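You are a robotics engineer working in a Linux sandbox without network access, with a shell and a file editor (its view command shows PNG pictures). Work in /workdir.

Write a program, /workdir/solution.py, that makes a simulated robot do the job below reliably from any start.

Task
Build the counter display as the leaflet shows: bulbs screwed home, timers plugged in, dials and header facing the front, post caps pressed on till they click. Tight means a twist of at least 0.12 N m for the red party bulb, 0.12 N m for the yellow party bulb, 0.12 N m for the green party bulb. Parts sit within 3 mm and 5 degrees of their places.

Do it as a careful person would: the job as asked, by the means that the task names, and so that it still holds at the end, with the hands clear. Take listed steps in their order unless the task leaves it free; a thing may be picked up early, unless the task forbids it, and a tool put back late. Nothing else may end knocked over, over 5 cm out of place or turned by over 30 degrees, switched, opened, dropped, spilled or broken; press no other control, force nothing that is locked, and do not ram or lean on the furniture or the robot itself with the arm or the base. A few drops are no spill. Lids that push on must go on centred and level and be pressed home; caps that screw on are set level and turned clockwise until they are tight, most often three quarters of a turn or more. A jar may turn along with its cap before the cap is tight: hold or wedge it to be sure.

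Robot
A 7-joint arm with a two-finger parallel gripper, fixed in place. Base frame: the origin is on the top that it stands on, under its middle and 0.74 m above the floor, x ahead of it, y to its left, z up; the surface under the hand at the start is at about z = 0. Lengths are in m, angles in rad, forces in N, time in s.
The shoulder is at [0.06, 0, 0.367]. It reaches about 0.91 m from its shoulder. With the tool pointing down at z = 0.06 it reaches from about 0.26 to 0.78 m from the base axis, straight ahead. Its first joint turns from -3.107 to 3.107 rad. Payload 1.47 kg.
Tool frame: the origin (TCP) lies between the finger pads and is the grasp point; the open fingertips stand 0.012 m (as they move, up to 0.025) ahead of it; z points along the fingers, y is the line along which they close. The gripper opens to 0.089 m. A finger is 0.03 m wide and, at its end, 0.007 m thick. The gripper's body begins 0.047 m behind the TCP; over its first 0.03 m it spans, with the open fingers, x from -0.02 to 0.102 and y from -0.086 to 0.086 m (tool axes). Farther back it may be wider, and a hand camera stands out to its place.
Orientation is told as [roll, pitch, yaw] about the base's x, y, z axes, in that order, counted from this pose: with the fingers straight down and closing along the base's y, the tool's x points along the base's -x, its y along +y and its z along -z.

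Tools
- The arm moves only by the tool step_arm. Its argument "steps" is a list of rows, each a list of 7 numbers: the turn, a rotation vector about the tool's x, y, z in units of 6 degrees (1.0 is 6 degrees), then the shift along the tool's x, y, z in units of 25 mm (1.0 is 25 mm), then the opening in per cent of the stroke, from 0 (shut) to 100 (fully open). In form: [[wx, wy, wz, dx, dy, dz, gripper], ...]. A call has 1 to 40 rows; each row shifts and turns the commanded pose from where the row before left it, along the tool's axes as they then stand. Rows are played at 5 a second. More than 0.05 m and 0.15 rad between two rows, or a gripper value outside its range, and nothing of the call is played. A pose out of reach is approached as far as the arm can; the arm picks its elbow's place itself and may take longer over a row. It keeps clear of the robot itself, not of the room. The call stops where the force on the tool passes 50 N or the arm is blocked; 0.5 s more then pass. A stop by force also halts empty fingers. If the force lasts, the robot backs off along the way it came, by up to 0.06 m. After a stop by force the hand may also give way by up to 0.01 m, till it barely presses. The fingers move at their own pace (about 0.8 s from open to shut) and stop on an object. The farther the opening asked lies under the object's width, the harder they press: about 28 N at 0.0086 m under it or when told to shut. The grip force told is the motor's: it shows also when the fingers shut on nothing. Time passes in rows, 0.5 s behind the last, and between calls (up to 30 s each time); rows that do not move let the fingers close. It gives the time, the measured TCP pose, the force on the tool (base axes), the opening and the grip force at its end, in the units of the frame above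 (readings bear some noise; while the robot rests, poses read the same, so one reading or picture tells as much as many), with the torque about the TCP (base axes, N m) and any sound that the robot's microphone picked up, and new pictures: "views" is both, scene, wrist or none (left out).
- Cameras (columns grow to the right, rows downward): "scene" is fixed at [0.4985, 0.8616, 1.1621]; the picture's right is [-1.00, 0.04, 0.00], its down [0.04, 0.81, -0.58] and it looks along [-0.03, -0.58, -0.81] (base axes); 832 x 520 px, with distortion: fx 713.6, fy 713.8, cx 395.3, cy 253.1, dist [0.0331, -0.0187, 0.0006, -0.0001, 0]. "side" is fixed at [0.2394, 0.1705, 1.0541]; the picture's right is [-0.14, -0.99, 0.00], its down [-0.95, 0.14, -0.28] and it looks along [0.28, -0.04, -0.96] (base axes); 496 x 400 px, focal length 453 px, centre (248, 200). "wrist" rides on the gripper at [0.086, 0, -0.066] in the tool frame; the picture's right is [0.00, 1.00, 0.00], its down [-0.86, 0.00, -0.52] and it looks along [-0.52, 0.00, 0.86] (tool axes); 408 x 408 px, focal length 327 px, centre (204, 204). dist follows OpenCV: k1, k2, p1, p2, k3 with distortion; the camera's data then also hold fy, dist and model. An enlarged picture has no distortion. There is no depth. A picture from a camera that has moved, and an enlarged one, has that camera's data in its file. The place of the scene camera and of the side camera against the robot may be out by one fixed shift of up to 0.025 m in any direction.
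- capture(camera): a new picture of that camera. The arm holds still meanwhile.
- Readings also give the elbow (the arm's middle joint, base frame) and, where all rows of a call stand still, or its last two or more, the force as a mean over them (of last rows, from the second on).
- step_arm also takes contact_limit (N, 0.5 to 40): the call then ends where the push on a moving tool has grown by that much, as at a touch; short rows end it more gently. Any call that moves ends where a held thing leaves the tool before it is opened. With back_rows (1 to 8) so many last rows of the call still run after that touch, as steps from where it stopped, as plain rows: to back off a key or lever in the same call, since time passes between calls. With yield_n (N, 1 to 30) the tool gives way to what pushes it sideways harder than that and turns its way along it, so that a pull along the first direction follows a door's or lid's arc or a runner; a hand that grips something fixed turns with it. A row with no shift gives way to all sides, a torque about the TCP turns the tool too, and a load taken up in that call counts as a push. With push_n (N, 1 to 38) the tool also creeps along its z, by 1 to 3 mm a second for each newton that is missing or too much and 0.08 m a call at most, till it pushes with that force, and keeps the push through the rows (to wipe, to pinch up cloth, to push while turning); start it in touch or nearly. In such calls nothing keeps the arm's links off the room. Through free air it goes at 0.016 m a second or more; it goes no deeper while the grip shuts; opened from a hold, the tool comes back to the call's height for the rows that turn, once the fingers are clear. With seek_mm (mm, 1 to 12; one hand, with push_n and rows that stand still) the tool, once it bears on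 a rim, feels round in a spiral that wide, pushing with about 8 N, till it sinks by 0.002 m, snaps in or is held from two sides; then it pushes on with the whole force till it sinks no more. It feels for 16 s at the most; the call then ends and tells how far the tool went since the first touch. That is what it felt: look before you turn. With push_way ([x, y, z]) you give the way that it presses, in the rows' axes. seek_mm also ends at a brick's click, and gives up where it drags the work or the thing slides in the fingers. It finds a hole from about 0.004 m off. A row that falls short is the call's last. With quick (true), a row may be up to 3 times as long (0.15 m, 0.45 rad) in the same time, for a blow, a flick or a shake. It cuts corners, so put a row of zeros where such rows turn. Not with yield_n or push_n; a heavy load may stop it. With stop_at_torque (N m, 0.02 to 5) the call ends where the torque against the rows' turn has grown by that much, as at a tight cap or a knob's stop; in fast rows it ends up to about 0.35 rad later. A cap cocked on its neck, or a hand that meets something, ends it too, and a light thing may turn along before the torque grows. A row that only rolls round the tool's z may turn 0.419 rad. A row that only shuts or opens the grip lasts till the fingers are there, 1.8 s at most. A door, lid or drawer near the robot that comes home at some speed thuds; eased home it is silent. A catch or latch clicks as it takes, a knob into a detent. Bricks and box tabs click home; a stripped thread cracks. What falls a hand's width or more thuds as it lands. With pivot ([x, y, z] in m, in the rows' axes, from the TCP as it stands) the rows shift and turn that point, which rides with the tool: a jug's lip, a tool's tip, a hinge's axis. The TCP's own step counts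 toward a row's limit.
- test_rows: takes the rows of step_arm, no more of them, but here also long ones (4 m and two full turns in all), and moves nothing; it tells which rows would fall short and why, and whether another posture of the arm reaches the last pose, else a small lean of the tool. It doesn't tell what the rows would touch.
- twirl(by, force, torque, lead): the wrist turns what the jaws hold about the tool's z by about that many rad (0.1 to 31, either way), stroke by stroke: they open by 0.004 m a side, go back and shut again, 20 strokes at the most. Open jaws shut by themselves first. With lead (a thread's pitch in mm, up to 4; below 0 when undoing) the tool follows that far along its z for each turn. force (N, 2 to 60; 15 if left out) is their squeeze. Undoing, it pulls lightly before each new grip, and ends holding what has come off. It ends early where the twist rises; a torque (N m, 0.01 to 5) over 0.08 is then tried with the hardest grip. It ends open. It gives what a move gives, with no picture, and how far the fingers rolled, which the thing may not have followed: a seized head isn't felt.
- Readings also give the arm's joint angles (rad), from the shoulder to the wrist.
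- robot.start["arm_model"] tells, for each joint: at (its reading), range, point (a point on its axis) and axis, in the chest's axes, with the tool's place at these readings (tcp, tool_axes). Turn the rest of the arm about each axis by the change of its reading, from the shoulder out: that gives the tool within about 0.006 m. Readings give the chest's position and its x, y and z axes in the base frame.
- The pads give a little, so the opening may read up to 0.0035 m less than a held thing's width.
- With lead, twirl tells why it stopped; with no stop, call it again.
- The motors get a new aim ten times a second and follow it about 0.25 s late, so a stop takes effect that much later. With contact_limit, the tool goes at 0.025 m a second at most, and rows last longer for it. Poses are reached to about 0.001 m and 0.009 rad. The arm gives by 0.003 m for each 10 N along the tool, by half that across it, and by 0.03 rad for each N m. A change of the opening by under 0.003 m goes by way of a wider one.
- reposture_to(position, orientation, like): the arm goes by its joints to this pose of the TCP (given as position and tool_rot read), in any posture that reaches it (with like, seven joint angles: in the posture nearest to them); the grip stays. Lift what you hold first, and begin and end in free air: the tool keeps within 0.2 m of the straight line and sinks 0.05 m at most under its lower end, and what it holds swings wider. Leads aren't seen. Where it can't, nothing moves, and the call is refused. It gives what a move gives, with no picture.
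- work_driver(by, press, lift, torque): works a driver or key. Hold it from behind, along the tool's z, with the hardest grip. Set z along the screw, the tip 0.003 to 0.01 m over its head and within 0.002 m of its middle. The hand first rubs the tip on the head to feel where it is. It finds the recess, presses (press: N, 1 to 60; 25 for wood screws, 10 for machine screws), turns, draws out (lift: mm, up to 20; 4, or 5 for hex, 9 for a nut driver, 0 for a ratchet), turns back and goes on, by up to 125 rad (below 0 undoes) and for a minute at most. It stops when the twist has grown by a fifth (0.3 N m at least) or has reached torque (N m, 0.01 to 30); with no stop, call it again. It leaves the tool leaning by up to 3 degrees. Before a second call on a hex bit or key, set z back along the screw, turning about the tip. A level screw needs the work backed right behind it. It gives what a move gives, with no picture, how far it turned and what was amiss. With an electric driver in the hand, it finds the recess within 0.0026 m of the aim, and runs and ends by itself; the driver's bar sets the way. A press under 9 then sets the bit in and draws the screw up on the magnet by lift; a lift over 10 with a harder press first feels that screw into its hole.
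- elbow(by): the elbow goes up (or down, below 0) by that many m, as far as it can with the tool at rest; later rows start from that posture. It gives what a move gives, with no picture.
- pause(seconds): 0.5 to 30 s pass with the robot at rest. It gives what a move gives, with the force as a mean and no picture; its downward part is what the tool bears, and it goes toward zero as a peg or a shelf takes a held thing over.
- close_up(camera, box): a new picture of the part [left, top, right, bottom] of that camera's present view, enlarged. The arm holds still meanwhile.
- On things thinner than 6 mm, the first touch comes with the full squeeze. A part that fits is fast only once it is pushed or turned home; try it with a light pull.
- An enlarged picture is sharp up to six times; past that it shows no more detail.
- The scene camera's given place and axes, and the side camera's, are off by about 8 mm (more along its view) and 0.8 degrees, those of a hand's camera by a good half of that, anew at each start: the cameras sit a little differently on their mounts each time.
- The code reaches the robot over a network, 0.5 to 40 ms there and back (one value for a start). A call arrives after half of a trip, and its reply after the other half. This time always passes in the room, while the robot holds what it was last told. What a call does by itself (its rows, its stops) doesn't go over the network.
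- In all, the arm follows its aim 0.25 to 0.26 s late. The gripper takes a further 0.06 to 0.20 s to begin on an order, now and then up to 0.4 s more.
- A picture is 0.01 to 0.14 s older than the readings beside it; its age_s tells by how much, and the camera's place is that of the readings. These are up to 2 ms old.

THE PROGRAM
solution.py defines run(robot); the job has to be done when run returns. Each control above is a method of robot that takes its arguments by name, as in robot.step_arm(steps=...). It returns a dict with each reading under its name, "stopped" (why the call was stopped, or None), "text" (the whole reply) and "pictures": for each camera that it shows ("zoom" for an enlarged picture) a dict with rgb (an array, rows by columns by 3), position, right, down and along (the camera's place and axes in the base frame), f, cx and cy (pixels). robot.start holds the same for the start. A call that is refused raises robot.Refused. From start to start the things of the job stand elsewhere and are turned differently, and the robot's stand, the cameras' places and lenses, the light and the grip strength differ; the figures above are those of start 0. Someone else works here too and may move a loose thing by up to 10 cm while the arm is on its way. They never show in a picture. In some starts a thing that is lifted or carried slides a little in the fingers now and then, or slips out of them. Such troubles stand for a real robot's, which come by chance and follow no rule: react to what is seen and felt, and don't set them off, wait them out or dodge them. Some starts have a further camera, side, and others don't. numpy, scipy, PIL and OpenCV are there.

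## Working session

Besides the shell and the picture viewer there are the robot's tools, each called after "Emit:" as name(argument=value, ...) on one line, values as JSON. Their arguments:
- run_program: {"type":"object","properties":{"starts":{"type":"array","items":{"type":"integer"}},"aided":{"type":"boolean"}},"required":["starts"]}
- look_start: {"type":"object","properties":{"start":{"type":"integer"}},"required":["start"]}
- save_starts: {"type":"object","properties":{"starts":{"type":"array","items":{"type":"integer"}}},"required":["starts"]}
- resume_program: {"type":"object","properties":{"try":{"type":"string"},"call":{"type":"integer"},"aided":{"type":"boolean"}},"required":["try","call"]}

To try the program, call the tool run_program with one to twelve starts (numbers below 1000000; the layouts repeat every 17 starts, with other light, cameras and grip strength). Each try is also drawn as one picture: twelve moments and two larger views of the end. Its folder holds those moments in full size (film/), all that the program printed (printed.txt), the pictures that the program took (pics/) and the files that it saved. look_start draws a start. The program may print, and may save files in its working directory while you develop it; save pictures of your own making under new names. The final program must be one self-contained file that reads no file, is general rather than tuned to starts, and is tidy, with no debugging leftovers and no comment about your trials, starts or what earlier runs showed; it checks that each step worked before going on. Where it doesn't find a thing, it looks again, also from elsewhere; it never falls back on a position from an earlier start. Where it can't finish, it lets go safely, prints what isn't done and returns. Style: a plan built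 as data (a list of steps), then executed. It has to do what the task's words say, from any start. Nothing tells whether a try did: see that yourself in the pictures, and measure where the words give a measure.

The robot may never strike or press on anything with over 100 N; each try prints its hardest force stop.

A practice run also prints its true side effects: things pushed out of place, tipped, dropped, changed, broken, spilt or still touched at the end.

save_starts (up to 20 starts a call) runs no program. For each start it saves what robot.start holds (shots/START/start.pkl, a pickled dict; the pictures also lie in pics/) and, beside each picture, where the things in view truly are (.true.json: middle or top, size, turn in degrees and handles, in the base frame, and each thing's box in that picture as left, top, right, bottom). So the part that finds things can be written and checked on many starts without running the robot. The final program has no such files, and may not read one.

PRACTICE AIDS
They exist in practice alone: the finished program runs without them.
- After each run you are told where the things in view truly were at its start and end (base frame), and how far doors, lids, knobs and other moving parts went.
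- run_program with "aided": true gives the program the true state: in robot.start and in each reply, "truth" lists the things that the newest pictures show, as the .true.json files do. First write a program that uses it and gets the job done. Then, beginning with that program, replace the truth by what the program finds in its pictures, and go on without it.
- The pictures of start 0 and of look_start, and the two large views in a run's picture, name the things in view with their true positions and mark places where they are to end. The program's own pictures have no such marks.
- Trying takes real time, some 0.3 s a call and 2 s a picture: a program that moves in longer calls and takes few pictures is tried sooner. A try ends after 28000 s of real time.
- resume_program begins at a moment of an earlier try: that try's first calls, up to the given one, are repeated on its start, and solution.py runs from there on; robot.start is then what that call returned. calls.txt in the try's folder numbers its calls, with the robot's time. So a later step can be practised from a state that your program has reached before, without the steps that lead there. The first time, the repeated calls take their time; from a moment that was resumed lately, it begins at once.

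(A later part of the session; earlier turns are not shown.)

```bash
cd /workdir; cat dev/src/70_eyes.py
```

```text
# ---------------------------------------------------------------- looking with the hand camera

def is_sound(result, support=0.5):
    return result.support > support and result.count >= 20


def settle(views, kind, guess, slide):
    """The pose of a part that lies near the guess and in the same way, and the fit."""
    pivot, play, along = guess @ pose(kind.anchor), kind.play, 0.01
    if tilt_of(guess) > 0.3:
        pivot, play = pose(pivot[:3, 3]), (1e-4, 1e-4, 1e-4, 0.2)
    elif isinstance(kind, Card) and abs(unit(apply(inv(pivot), views[0].pose[:3, 3]))[1]) < 0.25:
        along = 0.0002
    return fit_pose(views, kind.outline, guess, (along, 0.01, play[0]), play[1:],
                    (0.003, 0.002, 0.0012, 0.0007, 0.0005), slide, pivot)


def recognise(views, kind, guesses, refine, trust=1.15):
    """Refines the guesses, trusting the later ones less; gives the best pose and its fit, or None."""
    best, least = None, 0
    for found, result in map(refine, guesses):
        if is_sound(result) and result.merit > least and all(kind.faces_right(view, found) for view in views):
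            best, least = (found, result), trust * result.merit
    return best


def likeness(view, kind, T, reach):
    """A quick measure of how well the part shows within reach of T, and the pixel that its anchor then has."""
    seen = inv(view.pose) @ T
    anchor = apply(seen, kind.anchor)
    shape = kind.outline(inv(seen)[:3, 3])[::2]
    shape = shape[view.sees(apply(T, shape[:, :3]))]
    if len(shape) < 10:
        return -1, view.pixels(anchor)
    shift, score = best_shift(view, shape, *edge_pixels(view, shape, seen), reach * view.focal[0] / anchor[2], 8)
    return score * len(shape) ** 0.3, view.pixels(anchor) + shift


def peaks(view, kind, marks):
    """The middles of the patches in which the marks of a part crowd, the densest first."""
    scale = view.focal[0] / norm(view.on_level(view.centre, 0.04) - view.pose[:3, 3])
    marks = cv2.GaussianBlur(marks, (0, 0), kind.blur * scale)
    span = scale * norm(np.ptp(kind.balls[:, :3], axis=0))
    pixels = np.stack(np.meshgrid(*map(np.arange, view.size)), -1)
    for _ in range(12):
        top = np.unravel_index(marks.argmax(), marks.shape)
        if marks[top] < 0.04:
            return
        near = norm(pixels - pixels[top], axis=2) < max(0.8 * span, 2 * kind.blur * scale)
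        labels = cv2.connectedComponents((near & (marks > 0.4 * marks[top])).astype(np.uint8))[1]
        patch = labels == labels[top]
        yield pixels[patch].mean(0)
        marks[cv2.GaussianBlur(patch.astype(np.float32), (0, 0), kind.blur * scale) > 0.05] = 0


def attitudes(kind, centre, level):
    """Poses in which a part may be met with round a point: resting on a level, or without one, turned any way."""
    if level is not None:
        return [pose((*centre[:2], level)) @ turn @ rest for _, rest in kind.rests for turn in turns(kind.headings)]
    spiral = [spin(X, np.arccos(1 - (i + 0.5) / 40)) @ spin(Z, 2.4 * i) for i in range(80)]
    return [pose(centre) @ turn @ tilt @ pose(-kind.anchor) for tilt in spiral for turn in turns(16)]


def make_out(views, kind, centre, level):
    """The pose, near a point, that several views bear out best, and the fit; or None."""
    rated, guesses = [], []
    for T in attitudes(kind, centre, level):
        scores, pixels = zip(*(likeness(view, kind, T, 1.5 * kind.blur) for view in views))
        anchor = apply(T, kind.anchor)
        places = [view.on_level(pixel, anchor[2]) for view, pixel in zip(views, pixels)]
        place = meeting(views, pixels, centre) if level is None else np.mean(places, axis=0)
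        rated.append((sum(scores), pose(place - anchor) @ T))
    for _, T in sorted(rated, key=lambda pair: -pair[0]):
        if len(guesses) < 10 and all(apart(kind.nearest(T, other), other)[1] > 20 * DEG for other in guesses):
            guesses.append(T)

    def refine(guess, reaches=(0.003, 0.002, 0.0012, 0.0007, 0.0005)):
        return fit_pose(views, kind.outline, guess, 0.01, 0.2, reaches, pivot=guess @ pose(kind.anchor))

    best, _ = max((refine(refine(T, (0.008, 0.006, 0.004, 0.003))[0]) for T in guesses), key=lambda pair: pair[1].merit)
    return recognise(views, kind, best @ np.array(kind.lookalike), refine, 1.0)


class Eyes:
    """Finds the kit and its parts, and sees how a part lies in the hand."""

    def __init__(self, cell):
        self.cell, self.arm = cell, cell.arm
        self.mount, self.balance = np.eye(4), 1.0
        self.blemishes = []

    def view(self, box=None):
        view = View(self.arm.picture(box), self.mount, self.balance)
        view.fingers = moved(self.arm.tool, finger_blocks(self.arm.gap))
        if self.cell.held:
            self.cell.held.pose = self.arm.tool @ self.cell.hold
        return view

    def focus(self, view, part=None):
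        """Sets what may hide a part, or else the plinth, in this view."""
        cell = self.cell
        view.screens = view.fingers + cell.part_blocks(part)
        if part:
            view.screens += moved(cell.kit, PLINTH) + moved(cell.board, BOARD[1:])
        return view

    def look_at(self, point, distance, sides=None, slant=20 * DEG, part=None, margin=0.015):
        """A view of a point, if it can be had from one of the azimuths `sides` and that far off the vertical."""
        cell = self.cell
        aim = apply(CAMERA_IN_TOOL, distance * unit(np.array((0, -0.08, 1))))
        ways = np.array(list(itertools.product(np.arange(12) * 30 * DEG, np.array((-20, -5, 10, 25)) * DEG)))
        poses = np.array([hand_pose(point, *way) @ pose(-aim) for way in ways])
        blocks = cell.blocks()
        costs = cell.rate(poses[:, None], self.arm.balls(), blocks, margin) + 2 * np.abs(27 * DEG - ways[:, 1] - slant)
        if sides is not None:
            costs += 1.5 * np.abs(wrap(ways[:, :1] - sides)).min(1)
        if part:
            spots = apply(part.pose, part.kind.balls[:, :3])
            costs += [3 * screened(eye, spots, cell.blocks(part)).mean() for eye in (poses @ CAMERA_IN_TOOL)[:, :3, 3]]
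        for i in np.argsort(costs)[:4]:
            if np.isfinite(costs[i]):
                try:
                    cell.travel(poses[i])
                    return self.view()
                except Lost:
                    raise
                except Trouble:
                    continue
        raise Trouble('there is no place to look from')

    def glance(self):
        """The kit's rough pose from the fixed cameras; the arm makes way for them if it has to."""
        arm = self.arm
        cameras = [name for name in ('scene', 'side') if name in arm.robot.start['pictures']]
        for swing in (0, 0.9, -0.9, 0.01):
            if swing:
                self.cell.travel(hand_pose((0.06 + 0.33 * np.cos(swing), 0.33 * np.sin(swing), 0.42), swing))
            for name in cameras + ['wrist']:
                kit = find_plinth(View(arm.robot.capture(camera=name)['pictures'][name]))
                if kit is not None:
                    yield kit

    def survey(self, homes):
        """Finds the kit, measures the hand camera's mount on the plinth, and looks where the parts are."""
        cell = self.cell
        for kit in self.glance():
            self.lay_out(kit, homes)
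            first = self.look_at(apply(kit, 0.05 * Z), 0.38, slant=10 * DEG, margin=0.06)
            kit = find_plinth(first)
            if kit is not None:
                break
        else:
            raise Trouble('the plinth is not to be seen')
        self.lay_out(kit, homes)
        self.balance = white_balance(first, kit)
        views, heading = [first], azimuth(kit[:, 0])
        for at, distance, side, slant in (((0.27, 0.07, 0.05), 0.34, 180, 15), ((0.13, 0, 0.06), 0.17, 90, 30),
                                          ((0, -0.01, 0.06), 0.19, 200, 30), ((-0.13, 0, 0.06), 0.17, 0, 30),
                                          ((-0.27, 0.07, 0.08), 0.36, 0, 20)):
            views.append(self.look_at(apply(cell.kit, at), distance, heading + side * DEG, slant * DEG, margin=0.03))
            self.align(views)
        if self.align(views).support < 0.5:
            raise Trouble('the pictures of the plinth do not agree')
        self.lay_out(cell.kit, homes)
        overviews = [views[1] if apply(inv(cell.kit), part.place)[0] > 0 else views[-1] for part in cell.parts]
        for part, view in zip(cell.parts, overviews):
            self.track(part, view)
        for part, view in zip(cell.parts, overviews):
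            if not part.seen:
                self.search(part, view)
        if all(part.seen for part in cell.parts):
            self.blemishes = [(view, cv2.dilate(self.marks(view), np.ones((5, 5)))) for view in views[:2] + views[-1:]]

    def lay_out(self, kit, homes):
        self.cell.kit = self.cell.board = kit
        self.cell.parts = [Part(kind, kit @ home) for kind, home in homes]

    def align(self, views):
        """Refines the kit's pose and the camera's mount on all views so far."""
        for view in views:
            self.focus(view)
        self.cell.kit, self.mount, result = calibrate(
            views, self.cell.kit, self.mount, (0.01, 0.01, 1e-5, 1e-5, 1e-5, 0.03), (0.005,) * 3 + (0.012,) * 3, 0.012)
        for view in views:
            view.pose = view.given @ self.mount
        return result

    def check_plinth(self, view):
        """Follows the plinth if it has shifted a little; False if it is not where it was."""
        kit, result = fit_pose([self.focus(view)], plinth_outline, self.cell.kit, (0.002, 0.002, 1e-6),
                               (1e-6, 1e-6, 0.003), (0.003, 0.0015, 0.0008, 0.0005))
        if result.support > 0.5 and result.count > 40:
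            self.cell.move_kit(kit)
        return result.support > 0.5 or result.tried < 40

    def refind_plinth(self):
        cell = self.cell
        for side in np.arange(3) * 120 * DEG:
            view = self.focus(self.look_at(apply(cell.kit, 0.05 * Z), 0.34, side, 10 * DEG, margin=0.04))
            fits = [fit_pose([view], plinth_outline, guess, (0.01, 0.01, 1e-6), (1e-6, 1e-6, 0.05),
                             (0.005, 0.003, 0.002, 0.001, 0.0006), 0.02) for guess in [cell.kit] + plinth_guesses(view)]
            kit, result = max(fits, key=lambda pair: pair[1].merit)
            if result.support > 0.55 and result.count > 40:
                return cell.move_kit(kit)
        raise Trouble('the plinth is not to be seen')

    def track(self, part, view):
        """Whether a view shows the part about where it was; its pose is then brought up to date."""
        kind, views = part.kind, [self.focus(view, part)]
        guesses = kind.bedded(part.pose, self.cell.level(part.place)) @ np.array(kind.doubts)
        found = recognise(views, kind, guesses, lambda guess: settle(views, kind, guess, 0.008))
        part.seen = bool(found) and is_sound(found[1], 0.65 if tilt_of(found[0]) < 0.3 else 0.55)
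        if part.seen:
            part.pose = found[0]
        return part.seen

    def unclaimed(self, view, part=None):
        """A picture of how likely a stray part is to show at each pixel, given the known things."""
        cell, eye = self.cell, view.pose[:3, 3]
        pixels = np.stack(np.meshgrid(np.arange(1, view.size[0], 3), np.arange(1, view.size[1], 3)), -1)
        points = view.on_level(pixels, -0.003).reshape(-1, 3)

        def shadow(blocks, operation=cv2.MORPH_DILATE):
            mask = screened(eye, points, blocks).reshape(pixels.shape[:2])
            return cv2.morphologyEx(mask.astype(np.uint8), operation, np.ones((4, 4)))

        known = shadow(view.fingers + STAND + moved(cell.board, BACKDROP[:2]) + cell.part_blocks(part))
        if not (part and part.kind.colour):
            known |= shadow(moved(cell.kit, FITTINGS + ROSES) + moved(cell.board, BOARD[1:] + LABEL))
            for B, half, _ in moved(cell.kit, PLINTH[-1:]) + moved(cell.board, BOARD[:1]):
                known |= shadow([(B, half, 0)], cv2.MORPH_GRADIENT)
                known |= shadow([(raised(B, half[2]), half * (1, 1, 0.01), 0)], cv2.MORPH_GRADIENT)
            for earlier, blemishes in self.blemishes:
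                known |= earlier.look_up(blemishes, view.on_level(pixels, BOARD_TOP)) > 0.3
        return cv2.resize((1 - known) * (0.3 + 0.7 * shadow(moved(cell.board, BOARD[:1]))), tuple(view.size))

    def marks(self, view, part=None):
        """A picture of what hints at a stray part: its colour, or else the edges of something grey."""
        if part and part.kind.colour:
            return part.kind.colour.paint(view.rgb) * self.unclaimed(view, part)
        light = np.log(view.rgb.mean(-1) + 15)
        sharp, soft = (np.hypot(*np.gradient(cv2.GaussianBlur(light, (0, 0), size))) for size in (1.0, 4.0))
        grey = cv2.dilate(ramp(view.rgb.min(-1) / (view.rgb.max(-1) + 10), 0.6, 0.7), np.ones((5, 5)))
        return ramp(sharp - soft, 0.005, 0.015) * grey * self.unclaimed(view, part)

    def study(self, part, centre):
        """Looks from several sides at what lies near a point; True if that is the part, whose pose is then known."""
        kind, views, pixels = part.kind, [], []
        for side in (0, 120 * DEG, 240 * DEG):
            aim = np.r_[centre[:2], max(centre[2], kind.anchor[2])]
            view = self.focus(self.look_at(aim, 0.19 + kind.anchor[2], side, 30 * DEG), part)
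            pixel = next((pixel for pixel in peaks(view, kind, self.marks(view, part))
                          if norm(view.on_level(pixel, centre[2]) - centre) < 0.04 + kind.anchor[2]), None)
            if pixel is not None:
                views, pixels = views + [view], pixels + [pixel]
                centre = meeting(views, pixels, centre)
            if not views:
                return False
            levels = [self.cell.level(centre), None][:len(views) - 1]
            finds = [(found[1].merit * (0.87 if level is None else 1), *found) for level in levels
                     if (found := make_out(views, kind, centre, level))]
            if finds:
                _, T, result = max(finds, key=lambda find: find[0])
                if is_sound(result, 0.75 if len(views) < 3 else 0.55) and self.is_vacant(part, T):
                    part.pose, part.seen = kind.bedded(T, self.cell.level(apply(T, kind.anchor))), True
                    return True
        return False

    def is_vacant(self, part, T):
        """Whether a part can be at this pose without being mistaken for another."""
        return all(norm(apply(T, part.kind.anchor) - other.place) > 0.012
                   for other in self.cell.parts if other.seen and other is not part)

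    def spot(self, part, view, tried):
        """Studies the places in a view that hint at a part, but for those already tried; True if it is found."""
        for pixel in itertools.islice(peaks(view, part.kind, self.marks(view, part)), 3):
            point = view.on_level(pixel, 0.035)
            x, y, _ = apply(inv(self.cell.board), point)
            if abs(x) < 0.6 and -0.35 < y < 0.28 and all(norm(point - other) > 0.03 for other in tried):
                tried.append(point)
                if self.study(part, point):
                    return True
        return False

    def search(self, part, view=None):
        """Looks for a part: in the given view, from round where it was, and then all over the board."""
        cell, tried, part.seen = self.cell, [], False
        near = np.r_[part.place[:2], 0.04]
        stations = sorted((apply(cell.board, (x, y, 0.04)) for y in (0.1, -0.15) for x in (-0.35, 0, 0.35)),
                          key=lambda point: norm(point - near))
        for i, point in enumerate([None] * bool(view) + [near] * 2 + stations):
            with contextlib.suppress(Trouble):
                if point is not None:
                    cell.open_to(STROKE)
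                    view = self.look_at(point, 0.28 + part.kind.anchor[2] if point is near else 0.38, 2.2 * i, 15 * DEG)
                if self.track(part, view) or self.spot(part, view, tried):
                    return

    def retrace(self, part, haunts):
        """Looks whether a part that left the fingers right over one of its haunts has dropped into it."""
        fallen = raised(part.pose, self.cell.level(part.place) - part.pose[2, 3])
        for T in haunts:
            if norm((T - fallen)[:2, 3]) < 0.02:
                part.pose = T
                self.cell.open_to(STROKE)
                if self.track(part, self.look_at(part.place, 0.2 + part.kind.anchor[2], slant=40 * DEG, part=part)):
                    return
        part.pose = fallen

    def face(self, part):
        """Looks at the face of a standing card, since its edge does not show where it is along its length."""
        if part.seen and tilt_of(part.pose) < 0.3:
            sides = azimuth(part.pose[:, 1]) + np.array((0, np.pi))
            view = self.look_at(part.place, 0.16 + 2.5 * part.kind.anchor[2], sides, 40 * DEG, part)
            if not self.track(part, view):
                self.search(part, view)

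    def review(self, point):
        """Looks whether the loose parts round a point are still where they were."""
        self.cell.open_to(STROKE)
        view = self.look_at(point, 0.3)
        near = [part for part in self.cell.parts if not part.fitted and norm(part.place - point) < 0.13]
        for part in [part for part in near if not self.track(part, view)]:
            self.search(part, view)

    def check_hold(self, view, rolls):
        """Measures how the part lies between the pads, where it can slide and turn."""
        cell, part = self.cell, self.cell.held
        kind, seen, view = part.kind, inv(CAMERA_IN_TOOL @ self.mount), self.focus(view, part)
        free = (0.003, 0.0002, 0.003, 0.001 + 0.2 * max(rolls), 0.05, 0.001)

        def measure(views, hold, reaches, slide=0.0):
            result = fit([(self.focus(each, part), kind.outline, lambda values: seen @ nudge(values) @ hold)
                          for each in views], free, reaches, slide)
            return nudge(result.values) @ hold, result

        def rating(pair):
            distance, angle = apart(pair[0] @ pose(kind.anchor), cell.hold @ pose(kind.anchor))
            return pair[1].merit * pair[1].support * (1 - 4 * distance - 0.5 * angle)

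        sag = -self.arm.tool[2, :3] * (1, 0, 1)
        trials = [pose(slide * sag, (roll, swing, 0)) @ cell.hold for roll in rolls
                  for slide in (0, 0.006, 0.012, 0.018) for swing in np.arange(-24, 25, 3) * DEG]
        trials.sort(key=lambda trial: -likeness(view, kind, self.arm.tool @ trial, 0.004)[0])
        fits = ([measure([view], cell.hold, (0.0012, 0.0012, 0.0007))]
                + [measure([view], trial, (0.002, 0.0012, 0.0007), 0.004) for trial in trials[:8]])
        hold, result = max(fits, key=rating)
        if is_sound(result):
            points = apply(self.arm.tool @ hold, kind.outline(apply(inv(hold), CAMERA_IN_TOOL[:3, 3]))[:, :3])
            points = points[view.sees(points)]
            rows = view.project(points)[:, 1]
            views = [view, self.view(view.box_around(points[rows < rows.min() + 60], 25))]
            cell.carry(part, max((measure(views, hold, (0.001, 0.0006, 0.0004)) for hold, _ in fits), key=rating)[0])

    def shows_home(self, part, goal, views):
        """Whether the views show a part at its goal, to within 3 mm and 5 degrees."""
        kind, views = part.kind, [self.focus(view, part) for view in views]
        goal = kind.nearest(goal, part.pose)
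        believed = min((goal @ turn for turn in kind.lookalike), key=lambda T: apart(T, part.pose)[1])
        found = recognise(views, kind, [believed], lambda guess: fit_pose(
            views, kind.outline, guess, (0.0001, 0.0001, 0.006), kind.wobble, (0.004, 0.003, 0.002, 0.0012, 0.0007, 0.0005)))
        part.seen = bool(found)
        if part.seen:
            part.pose = found[0]
        return part.seen and misplacement(kind, part.pose, goal) < 1

    def inspect(self, part, goal):
        """Looks, from several sides if need be, whether a part is at its goal."""
        kind, views = part.kind, []
        front = azimuth(self.cell.kit[:, 1]) + np.array((0, np.pi))
        for turn in (0.8, -0.8, 0) if isinstance(kind, Ticket) else (0, 0.7, -0.7):
            sides = front + turn if turn or isinstance(kind, Card) else None
            distance = 0.13 + 2 * kind.anchor[2] * (1 + 0.7 * bool(views))
            part.seen = True
            views.append(self.look_at(apply(goal, kind.anchor), distance, sides, 45 * DEG, part))
            if self.shows_home(part, goal, views):
                return True
        return False


def misplacement(kind, T, goal):
    """How far a part is from its place, as a share of what is allowed.  It cannot lie deeper than its seat."""
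    x, y, z = apply(T, kind.anchor) - apply(goal, kind.anchor)
    return max(norm((x, y, max(z, 0))) / 0.003, apart(T, goal)[1] / (5 * DEG))
```

```bash
cd /workdir; cat dev/src/00_head.py dev/src/20_arm.py dev/src/60_cell.py dev/src/40_kit.py
```

```text
"""Builds the counter display: bulbs, timers, tickets, posts, header and caps.

The kit frame has its origin on the table under the plinth's middle, x to the right as seen from the front,
y to the back and z up.  Poses are 4 x 4 matrices; lengths are in m, angles in rad, forces in N.
"""
import contextlib
import itertools
from dataclasses import dataclass, replace

import cv2
import numpy as np
from numpy.linalg import inv, norm
from scipy.ndimage import gaussian_filter1d
from scipy.spatial.transform import Rotation

DEG = np.pi / 180
X, Y, Z = np.eye(3)


class Trouble(Exception):
    """A step did not work out; it may be tried again."""


class Lost(Trouble):
    """The part has left the fingers."""


# ---------------------------------------------------------------- poses

def pose(shift=(0, 0, 0), turn=(0, 0, 0)):
    T = np.eye(4)
    T[:3, :3] = Rotation.from_rotvec(turn).as_matrix()
    T[:3, 3] = shift
    return T


def spin(axis, angle):
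    return pose(turn=np.multiply(axis, angle))


def turn_of(T):
    return Rotation.from_matrix(T[..., :3, :3]).as_rotvec()


def apply(T, points):
    return np.asarray(points) @ T[:3, :3].T + T[:3, 3]


def unit(v):
    return v / np.maximum(norm(v, axis=-1, keepdims=True), 1e-12)


def raised(T, height):
    return pose(height * Z) @ T


def between(A, B, share):
    T = A @ pose(turn=share * turn_of(inv(A) @ B))
    T[:3, 3] = A[:3, 3] + share * (B[:3, 3] - A[:3, 3])
    return T


def apart(A, B):
    """Distance and angle between two poses."""
    return norm(A[:3, 3] - B[:3, 3]), norm(turn_of(inv(A) @ B))


def is_near(A, B, distance, angle):
    return np.less(apart(A, B), (distance, angle)).all()


def tilt_of(T):
    return np.arccos(np.clip(T[..., 2, 2], -1, 1))


def azimuth(v):
    return np.arctan2(v[1], v[0])


def wrap(angle):
    return (angle + np.pi) % (2 * np.pi) - np.pi


DOWN = spin(Y, np.pi)


def hand_pose(at, side, lean=0.0):
    """Fingers down at a point, the camera towards the azimuth `side`.

    A positive lean turns the hand about its closing line so that the camera rises.
    """
    return pose(at, (side + np.pi) * Z) @ DOWN @ spin(Y, lean)


# ---------------------------------------------------------------- moving the arm

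NO_LOAD = np.zeros((0, 4))


class Arm:
    """Drives the robot and keeps its latest readings."""

    def __init__(self, robot):
        self.robot = robot
        self.chain = Chain(robot.start)
        self.opening = STROKE
        self.load = NO_LOAD
        self.width = 0.0
        self.clicked = False
        self.note(robot.start)

    def note(self, reply):
        self.tool = pose(reply['position'], Rotation.from_euler('xyz', reply['tool_rot']).as_rotvec()) @ DOWN
        self.q = np.array(reply['joint angles'])
        self.gap = reply['finger_gap']
        self.force = np.array(reply.get('mean force', reply['force']))
        self.twist = reply['ft_torque'][2]
        self.stopped = reply['stopped']
        self.clicked |= any(sound in str(reply.get('heard')) for sound in ('snap', 'click'))
        if self.width and (self.gap < 0.55 * self.width or 'left the tool' in str(self.stopped)):
            raise Lost('the part has left the fingers')

    def balls(self):
        return np.vstack([hand_balls(max(self.gap, self.opening)), self.load])

    def rows(self, goals, pace=0.04, turn=0.13):
        """Rows that lead from the present pose through the goals, with at most `pace` and `turn` a row."""
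        rows, here = [], self.tool
        for goal in goals:
            distance, angle = apart(here, goal)
            count, start = max(1, int(np.ceil(max(distance / pace, angle / turn)))), here
            for i in range(count):
                there = between(start, goal, (i + 1) / count)
                step, here = inv(here) @ there, there
                rows.append([*(turn_of(step) / (6 * DEG)).tolist(), *(step[:3, 3] / 0.025).tolist(), self.per_cent()])
        return rows

    def per_cent(self):
        return float(np.clip(100 * self.opening / STROKE, 0, 100))

    def still(self, count=1):
        return [[0, 0, 0, 0, 0, 0, self.per_cent()]] * count

    def roll(self, angle, pace):
        """Rows that turn the hand about its own axis."""
        count = int(np.ceil(abs(angle) / pace))
        return [[0, 0, angle / count / (6 * DEG), 0, 0, 0, self.per_cent()]] * count

    def play(self, rows, **options):
        """Plays rows; True if they ran to their end."""
        for first in range(0, len(rows), 40):
            self.note(self.robot.step_arm(steps=rows[first:first + 40], **options))
            if self.stopped:
                return False
        return True

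    def move(self, *goals, pace=0.04, turn=0.13, **options):
        return self.play(self.rows(goals, pace, turn), **options)

    def glide(self, *goals, pace=0.03):
        """A move through free air."""
        if not self.move(*goals, pace=pace):
            raise Trouble(f'the arm was stopped on its way: {self.stopped}')

    def can_reach(self, goal):
        text = self.robot.test_rows(steps=self.rows([goal], 4, 4))['text']
        return 'every row is in reach' in text or 'another posture of the arm reaches' in text

    def set_opening(self, opening):
        self.opening, self.width = opening, 0.0
        self.play(self.still())

    def picture(self, box=None):
        """A picture of the hand camera.  Its place also gives the tool's pose, more exactly than the readings do."""
        if box is None:
            picture = self.robot.capture(camera='wrist')['pictures']['wrist']
        else:
            picture = self.robot.close_up(camera='wrist', box=box)['pictures']['zoom']
        self.tool = camera_pose(picture) @ inv(CAMERA_IN_TOOL)
        return picture

    def reposture(self, q):
        """Goes to a posture by the joints; False if the robot refuses to."""
        goal = self.chain.forward(q[None])[0][0]
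        orientation = Rotation.from_matrix((goal @ DOWN)[:3, :3]).as_euler('xyz')
        try:
            self.note(self.robot.reposture_to(position=goal[:3, 3].tolist(), orientation=orientation.tolist(),
                                              like=q.tolist()))
        except self.robot.Refused:
            return False
        if self.stopped:
            raise Trouble(f'the arm was stopped on its way: {self.stopped}')
        return True


def camera_pose(picture):
    axes = np.array([picture['right'], picture['down'], picture['along']]).T
    return pose(picture['position'], Rotation.from_matrix(axes).as_rotvec())


# ---------------------------------------------------------------- finding postures and ways between them

@dataclass
class Exit:
    """Straight moves that lead from a pose into the open, and the posture there."""
    path: list
    q: np.ndarray
    length: float


class Cell:
    """The arm among the things around it."""

    def __init__(self, arm):
        self.arm, self.chain = arm, arm.chain
        self.kit = self.board = None
        self.parts = []
        self.held = self.hold = None

    def carry(self, part, hold):
        """Notes which part is in the hand, if any, and its pose in the tool frame."""
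        self.held, self.hold = part, hold
        self.arm.load = NO_LOAD if part is None else np.c_[apply(hold, part.kind.balls[:, :3]), part.kind.balls[:, 3]]

    def part_blocks(self, without=None, doubtful=False):
        return [piece for part in self.parts if (part.seen or doubtful) and part is not without
                for piece in moved(part.pose, part.kind.blocks)]

    def blocks(self, without=None):
        """All that the arm must keep clear of, but for one part; that is the held one unless another is named."""
        found = STAND + [block((0, 0, -0.1), (2, 2, 0.1))]
        if self.kit is not None:
            found += moved(self.kit, PLINTH) + moved(self.board, BOARD + BACKDROP)
        return found + self.part_blocks(without or self.held, doubtful=True)

    def level(self, point):
        """The height of the surface under a point."""
        for B, half, _ in moved(self.kit, TERRACES) + moved(self.board, BOARD[:1]):
            if (np.abs(apply(inv(B), point)) < half)[:2].all():
                return B[2, 3] + half[2]
        return 0.0

    def free_spots(self, part, count=3):
        """Poses, with all headings, at those few places on the board that have the most room round them."""
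        spots = apply(self.board, np.array(grid(np.arange(-0.36, 0.37, 0.02), np.arange(-0.04, 0.19, 0.02), [0.02], 0))[:, :3])
        gaps = np.min([distances(spots, *piece) for piece in self.blocks(part) if piece[0][2, 3] > BOARD_TOP], axis=0)
        found = []
        for _ in range(count):
            found.append(spots[gaps.argmax()] * (1, 1, 0) + BOARD_TOP * Z)
            gaps[norm(spots - found[-1], axis=1) < 0.1] = -1
        return np.array([pose(spot) @ turn for spot in found for turn in turns(12)])

    def move_kit(self, kit):
        """Notes the plinth's new pose; what is fitted to it goes along."""
        for part in self.parts:
            if part.fitted:
                part.pose = kit @ inv(self.kit) @ part.pose
        self.kit = kit

    def rate(self, paths, balls, blocks, margin=0.0):
        """What each short path of tool poses (n, m, 4, 4) costs; infinite if it is out of reach or not free."""
        costs, gaps = np.full(len(paths), np.inf), np.ones(len(paths))
        free = np.flatnonzero(tilt_of(paths[:, 0] @ DOWN) < 65 * DEG)
        for i in range(paths.shape[1]):
            gaps[free] = np.minimum(gaps[free], room(paths[free, i], balls, blocks))
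            free = free[gaps[free] > margin]
        if len(free):
            q, reached, cost = None, True, 0
            for i in range(paths.shape[1]):
                q, there = self.chain.solve(paths[free, i], q)
                reached &= there & (clearance(*self.chain.body(q, NO_LOAD), blocks) > 0.01)
                cost = np.maximum(cost, self.chain.awkwardness(q))
            cost += 0.03 * np.abs(q - self.arm.q).sum(1) + 2 * ramp(gaps[free], margin + 0.008, margin) ** 2
            costs[free] = np.where(reached, cost, np.inf)
        return costs

    def open_to(self, opening):
        """Sets the opening of the empty hand, first drawing it back if the fingers would meet something."""
        arm = self.arm
        if abs(opening - arm.opening) > 0.001:
            balls = np.vstack([finger_balls(gap) for gap in np.linspace(arm.gap, opening, 5)])
            for _ in range(3):
                if room(arm.tool[None], balls, self.blocks())[0] < 0.005:
                    arm.glide(arm.tool @ pose(-0.025 * Z))
            arm.set_opening(opening)

    def exits(self, T, q, balls, blocks):
        """Ways up from a pose, and from there in or out, that end in a posture fit to sweep the joints from."""
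        outward = unit((T[:3, 3] - self.chain.shoulder) * (1, 1, 0))
        least = min(room(T[None], balls, blocks)[0] - 0.002, 0.008)
        found = []
        for first in (Z, -T[:3, 2]):
            for up, out in itertools.product((0, 0.05, 0.1, 0.17, 0.25), (0, 0.06, -0.06, 0.14, -0.14, -0.28)):
                above = pose(up * first) @ T
                path = [above] * bool(up) + [pose(out * outward) @ above] * bool(out)
                gaps = room(along([T] + path), balls, blocks)
                if gaps.min() > least and gaps[-1] > 0.03:
                    found.append(Exit(path, q, up + abs(out)))
        if not found:
            return []
        corners = np.array([(way.path or [T])[0] for way in found])
        stops, turned = self.chain.solve(corners, np.tile(q, (len(found), 1)))
        stops, reached = self.chain.solve(np.array([(way.path or [T])[-1] for way in found]), stops)
        easy = turned & reached & (stops[:, 3] < self.chain.high[3] - 0.06)
        return [Exit(way.path, stop, way.length) for way, stop, ok in zip(found, stops, easy) if ok]

    def is_free(self, a, b, balls, blocks):
        """Whether a sweep of the joints keeps its distance, which at its ends may be less."""
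        centres, radii = self.chain.body(sweep(a, b), balls)
        gaps = clearance(centres, radii, blocks)
        ends = [gaps[end] + 0.15 * norm(centres - centres[end], axis=2).max(1) for end in (0, -1)]
        return min(gaps[0], gaps[-1]) > 0.004 and (gaps >= np.minimum(np.minimum(*ends) - 0.002, 0.025)).all()

    def legs(self, a, b):
        """Splits a sweep of the joints until the tool keeps near the straight line in each piece."""
        places = self.chain.forward(sweep(a, b))[0][:, :3, 3]
        stray = norm(places - np.linspace(places[0], places[-1], len(places)), axis=1).max()
        if stray < 0.16 and places[:, 2].min() > min(places[0, 2], places[-1, 2]) - 0.03:
            return [b]
        return self.legs(a, (a + b) / 2) + self.legs((a + b) / 2, b)

    def swing(self, q):
        """Sweeps the joints to a posture.  A part is carried the same way, but slowly and in straight moves."""
        arm = self.arm
        if self.held or not all(arm.reposture(leg) for leg in self.legs(arm.q, q)):
            poses = self.chain.forward(sweep(arm.q, q))[0]
            arm.glide(*poses[:0:-3][::-1])
            if not is_near(arm.tool, poses[-1], 0.01, 0.05) and not arm.reposture(q):
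                raise Trouble('the arm does not get there')

    def travel(self, goal):
        """Brings the tool to a pose: straight into the open, a sweep of the joints, and straight in again."""
        arm, balls, blocks = self.arm, self.arm.balls(), self.blocks()
        if is_near(arm.tool, goal, 0.12, 0.3):
            gaps = room(np.array([between(arm.tool, goal, share) for share in np.linspace(0, 1, 12)]), balls, blocks)
            if gaps.min() > min(gaps[0], gaps[-1], 0.012) - 0.002:
                return arm.glide(goal)
        q, reached = self.chain.solve(goal[None])
        entries = self.exits(goal, q[0], balls, blocks) if reached[0] else []
        for attempt in range(3 * bool(entries)):
            pairs = sorted(itertools.product(self.exits(arm.tool, arm.q, balls, blocks), entries),
                           key=lambda pair: sum(way.length + 0.1 * bool(way.path) for way in pair))
            out, entry = next(((out, entry) for out, entry in pairs[:40] + pairs[40::len(pairs) // 100 + 1]
                               if self.is_free(out.q, entry.q, balls, blocks)), (None, None))
            if out is None:
                if attempt:
                    break
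                arm.move(raised(arm.tool @ pose(-0.04 * Z), 0.02), pace=0.005, contact_limit=8)
                continue
            if out.path:
                arm.glide(*out.path)
                if not self.is_free(arm.q, entry.q, balls, blocks):
                    continue
            self.swing(entry.q)
            if entry.path:
                arm.glide(*entry.path[-2::-1], goal)
            return
        raise Trouble('there is no free way')


def room(poses, balls, blocks):
    return clearance(carried(poses, balls), balls[:, 3], blocks)


def along(corners):
    """Poses at short intervals on straight moves that keep the tool's orientation."""
    places = [np.linspace(a[:3, 3], b[:3, 3], int(apart(a, b)[0] / 0.012) + 2) for a, b in zip(corners, corners[1:])]
    places = np.vstack([corners[0][:3, 3]] + places)
    poses = np.tile(corners[0], (len(places), 1, 1))
    poses[:, :3, 3] = places
    return poses


def sweep(a, b):
    return np.linspace(a, b, int(np.abs(b - a).max() / 0.04) + 6)


# ---------------------------------------------------------------- the plinth and the kit board, in the kit frame

BOARD_TOP, PLINTH_TOP = 0.009, 0.035
LAMPS = [np.array((x, 0.005, 0.0635)) for x in (-0.072, 0, 0.072)]
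OUTLETS = [np.array((x, -0.022, 0.057)) for x in (-0.148, 0.148)]
SLOTS = [np.array((x, -0.066, 0.0442)) for x in (-0.072, 0, 0.072)]
SLEEVES = [np.array((x, 0.066, 0.070)) for x in (-0.12, 0.12)]


def standing(top, half_x, half_y, foot=0.0):
    return block((top[0], top[1], (top[2] + foot) / 2), (half_x, half_y, (top[2] - foot) / 2))


FITTINGS = ([standing(top, 0.013, 0.013) for top in LAMPS] + [standing(top, 0.03, 0.03) for top in OUTLETS]
            + [standing(top, 0.0286, 0.0051) for top in SLOTS] + [standing(top, 0.0123, 0.0123) for top in SLEEVES])
PLINTH = FITTINGS + [standing((0, 0, PLINTH_TOP), 0.18, 0.085, BOARD_TOP)]
TERRACES = [standing(top, 0.03, 0.03) for top in OUTLETS] + PLINTH[-1:]
BOARD = ([standing((0, 0.07, BOARD_TOP), 0.43, 0.165)]
         + [standing((0.245, y, 0.031), 0.013, 0.013) for y in (-0.02, 0.07, 0.16)]
         + [standing((0.36, y + dy, 0.031), 0.024, 0.004) for y in (0.015, 0.145) for dy in (-0.03, 0.03)]
         + [standing((-0.325, y, 0.031), 0.013, 0.013) for y in (0.03, 0.13)]
         + [standing((-0.245, y, 0.017), 0.015, 0.005) for y in (0.045, 0.115, 0.185)]
         + [standing((-0.395, y, 0.029), 0.006, 0.015) for y in (0.02, 0.16)])
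# Too low to be in the way: the roses round the lamp holders, and the board's label.
ROSES = [standing((*top[:2], 0.040), 0.021, 0.021) for top in LAMPS]
LABEL = [standing((0.366, -0.082, BOARD_TOP), 0.055, 0.008)]
# The leaflet, the wall, and room for whatever lies on the bench beyond the board's ends.
BACKDROP = [(pose((0, 0.335, 0.125), -32 * DEG * X), np.array((0.215, 0.012, 0.17)), 0.0),
            block((0, 0.66, 0.5), (2, 0.2, 0.6)), standing((0.67, 0.07, 0.06), 0.2, 0.2),
            standing((-0.68, 0.07, 0.08), 0.2, 0.2)]

PLINTH_RIMS = np.vstack(
    [frame(top, 0.03, 0.03, BRIGHT, 8) for top in OUTLETS]
    + [frame(top, 0.0286, 0.0051, BRIGHT, 5, 0.25) for top in SLOTS]
    + [frame(top, 0.0123, 0.0123, BRIGHT, 5, 0.25) for top in SLEEVES]
    + [ring(top, 0.015, BRIGHT, 24) for top in LAMPS]
    + [ring((*top[:2], 0.040), 0.022, BRIGHT, 20) for top in LAMPS]
    + [frame((0, 0, PLINTH_TOP - 0.0005), 0.18, 0.085, -BRIGHT, 10, 0.05)])
PLINTH_HOLES = np.vstack([ring(top, 0.00745, -BRIGHT, 16) for top in LAMPS]
                         + [ring(top + x * X, 0.0029, -BRIGHT, 10) for top in OUTLETS for x in (-0.0095, 0.0095)])


def plinth_outline(eye):
    shape = np.vstack([skyline(PLINTH_RIMS, eye), PLINTH_HOLES])
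    return shape[~screened(eye, shape[:, :3] + 0.001 * Z, FITTINGS)]


WHITE_SPOTS = np.array([top + (x, y, 0) for top in OUTLETS for x in (-0.02, 0.02) for y in (-0.02, 0, 0.02)]
                       + [top + (x, 0, -0.008) for top in LAMPS for x in (-0.01, 0.01)]
                       + [top - 0.012 * Z for top in SLEEVES for _ in range(2)])
BLUE_SPOTS = np.array([(x, y, PLINTH_TOP) for x, y in itertools.chain(
    itertools.product((-0.09, -0.045, 0, 0.045, 0.09), (-0.042, 0.05, 0.074)),
    itertools.product((-0.166, 0.166), (-0.072, 0.04, 0.072)))])
BOARD_SPOTS = np.array([(x, y, 0.02) for x, y in itertools.chain(
    itertools.product((-0.15, -0.075, 0, 0.075, 0.15), (-0.11, 0.11)),
    itertools.product((-0.205, 0.205), (-0.06, 0, 0.06)))])


def plinth_guesses(view, count=4):
    """The likeliest poses of the kit, judged by the plinth's blue top and white fittings."""
    rgb = cv2.GaussianBlur(view.rgb, (0, 0), max(1.0, 0.003 * view.focal[0] / view.pose[2, 3]))
    blue = ramp((rgb[..., 2] - rgb[..., :2].max(-1)) / (rgb[..., 2] + 10), 0.06, 0.2)
    light = np.log(rgb.min(-1) + 5)
    white = ramp(light, *np.percentile(light, (35, 97)))
    span = np.arange(-0.9, 0.9, 0.008)
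    places = np.stack(np.meshgrid(span, span, [0.0]), -1).reshape(-1, 3)
    around = np.array([(x, y, PLINTH_TOP) for x in (-0.05, 0, 0.05) for y in (-0.05, 0, 0.05)])
    blueness = view.look_up(blue, places[:, None] + around).mean(1)
    places = places[np.argsort(-blueness)[:min(1500, max(1, (blueness > 0.25).sum()))]]
    angles, scores = np.arange(0, 360, 4) * DEG, []
    for angle in angles:
        def mean(image, spots):
            return view.look_up(image, places[:, None] + apply(spin(Z, angle), spots)).mean(1)
        scores.append(mean(blue - 0.5 * white, BLUE_SPOTS) + mean(white - blue, WHITE_SPOTS) - mean(blue, BOARD_SPOTS))
    scores, guesses = np.array(scores), []
    for _ in range(count):
        i, j = np.unravel_index(scores.argmax(), scores.shape)
        guesses.append(pose(places[j], angles[i] * Z))
        scores[np.ix_(np.abs(wrap(angles - angles[i])) < 0.3, norm(places - places[j], axis=1) < 0.04)] = -9
    return guesses


def find_plinth(view):
    """The kit's pose as one view shows it, or None."""
    fits = [fit_pose([view], plinth_outline, guess, (0.02, 0.02, 0.01), (0.01, 0.01, 0.1),
                     (0.007, 0.005, 0.003, 0.002, 0.001), slide=0.012) for guess in plinth_guesses(view)]
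    found, result = max(fits, key=lambda pair: pair[1].count)
    if result.support < 0.35 or result.count < 80:
        return None
    level = view.on_level(view.project(apply(found, 0.05 * Z)), 0.05)
    return pose((*level[:2], 0), azimuth(found[:, 0]) * Z)


def calibrate(views, kit, mount, kit_spread, mount_spread, slide):
    """Refines the kit's pose and a camera's mount together, from pictures of the plinth."""
    terms = [(view, plinth_outline, lambda values, given=view.given:
              inv(given @ mount @ nudge(values[6:])) @ kit @ nudge(values)) for view in views]
    result = fit(terms, np.r_[kit_spread, mount_spread], (0.004, 0.003, 0.002, 0.001, 0.0006, 0.0006), slide)
    return kit @ nudge(result.values), mount @ nudge(result.values[6:]), result


def white_balance(view, kit):
    """Gains that turn the outlets' tops a neutral white."""
    spots = apply(kit, WHITE_SPOTS[:12])
    white = np.median(view.colours(view.project(spots[view.sees(spots)])), axis=0)
    return white.mean() / white
```

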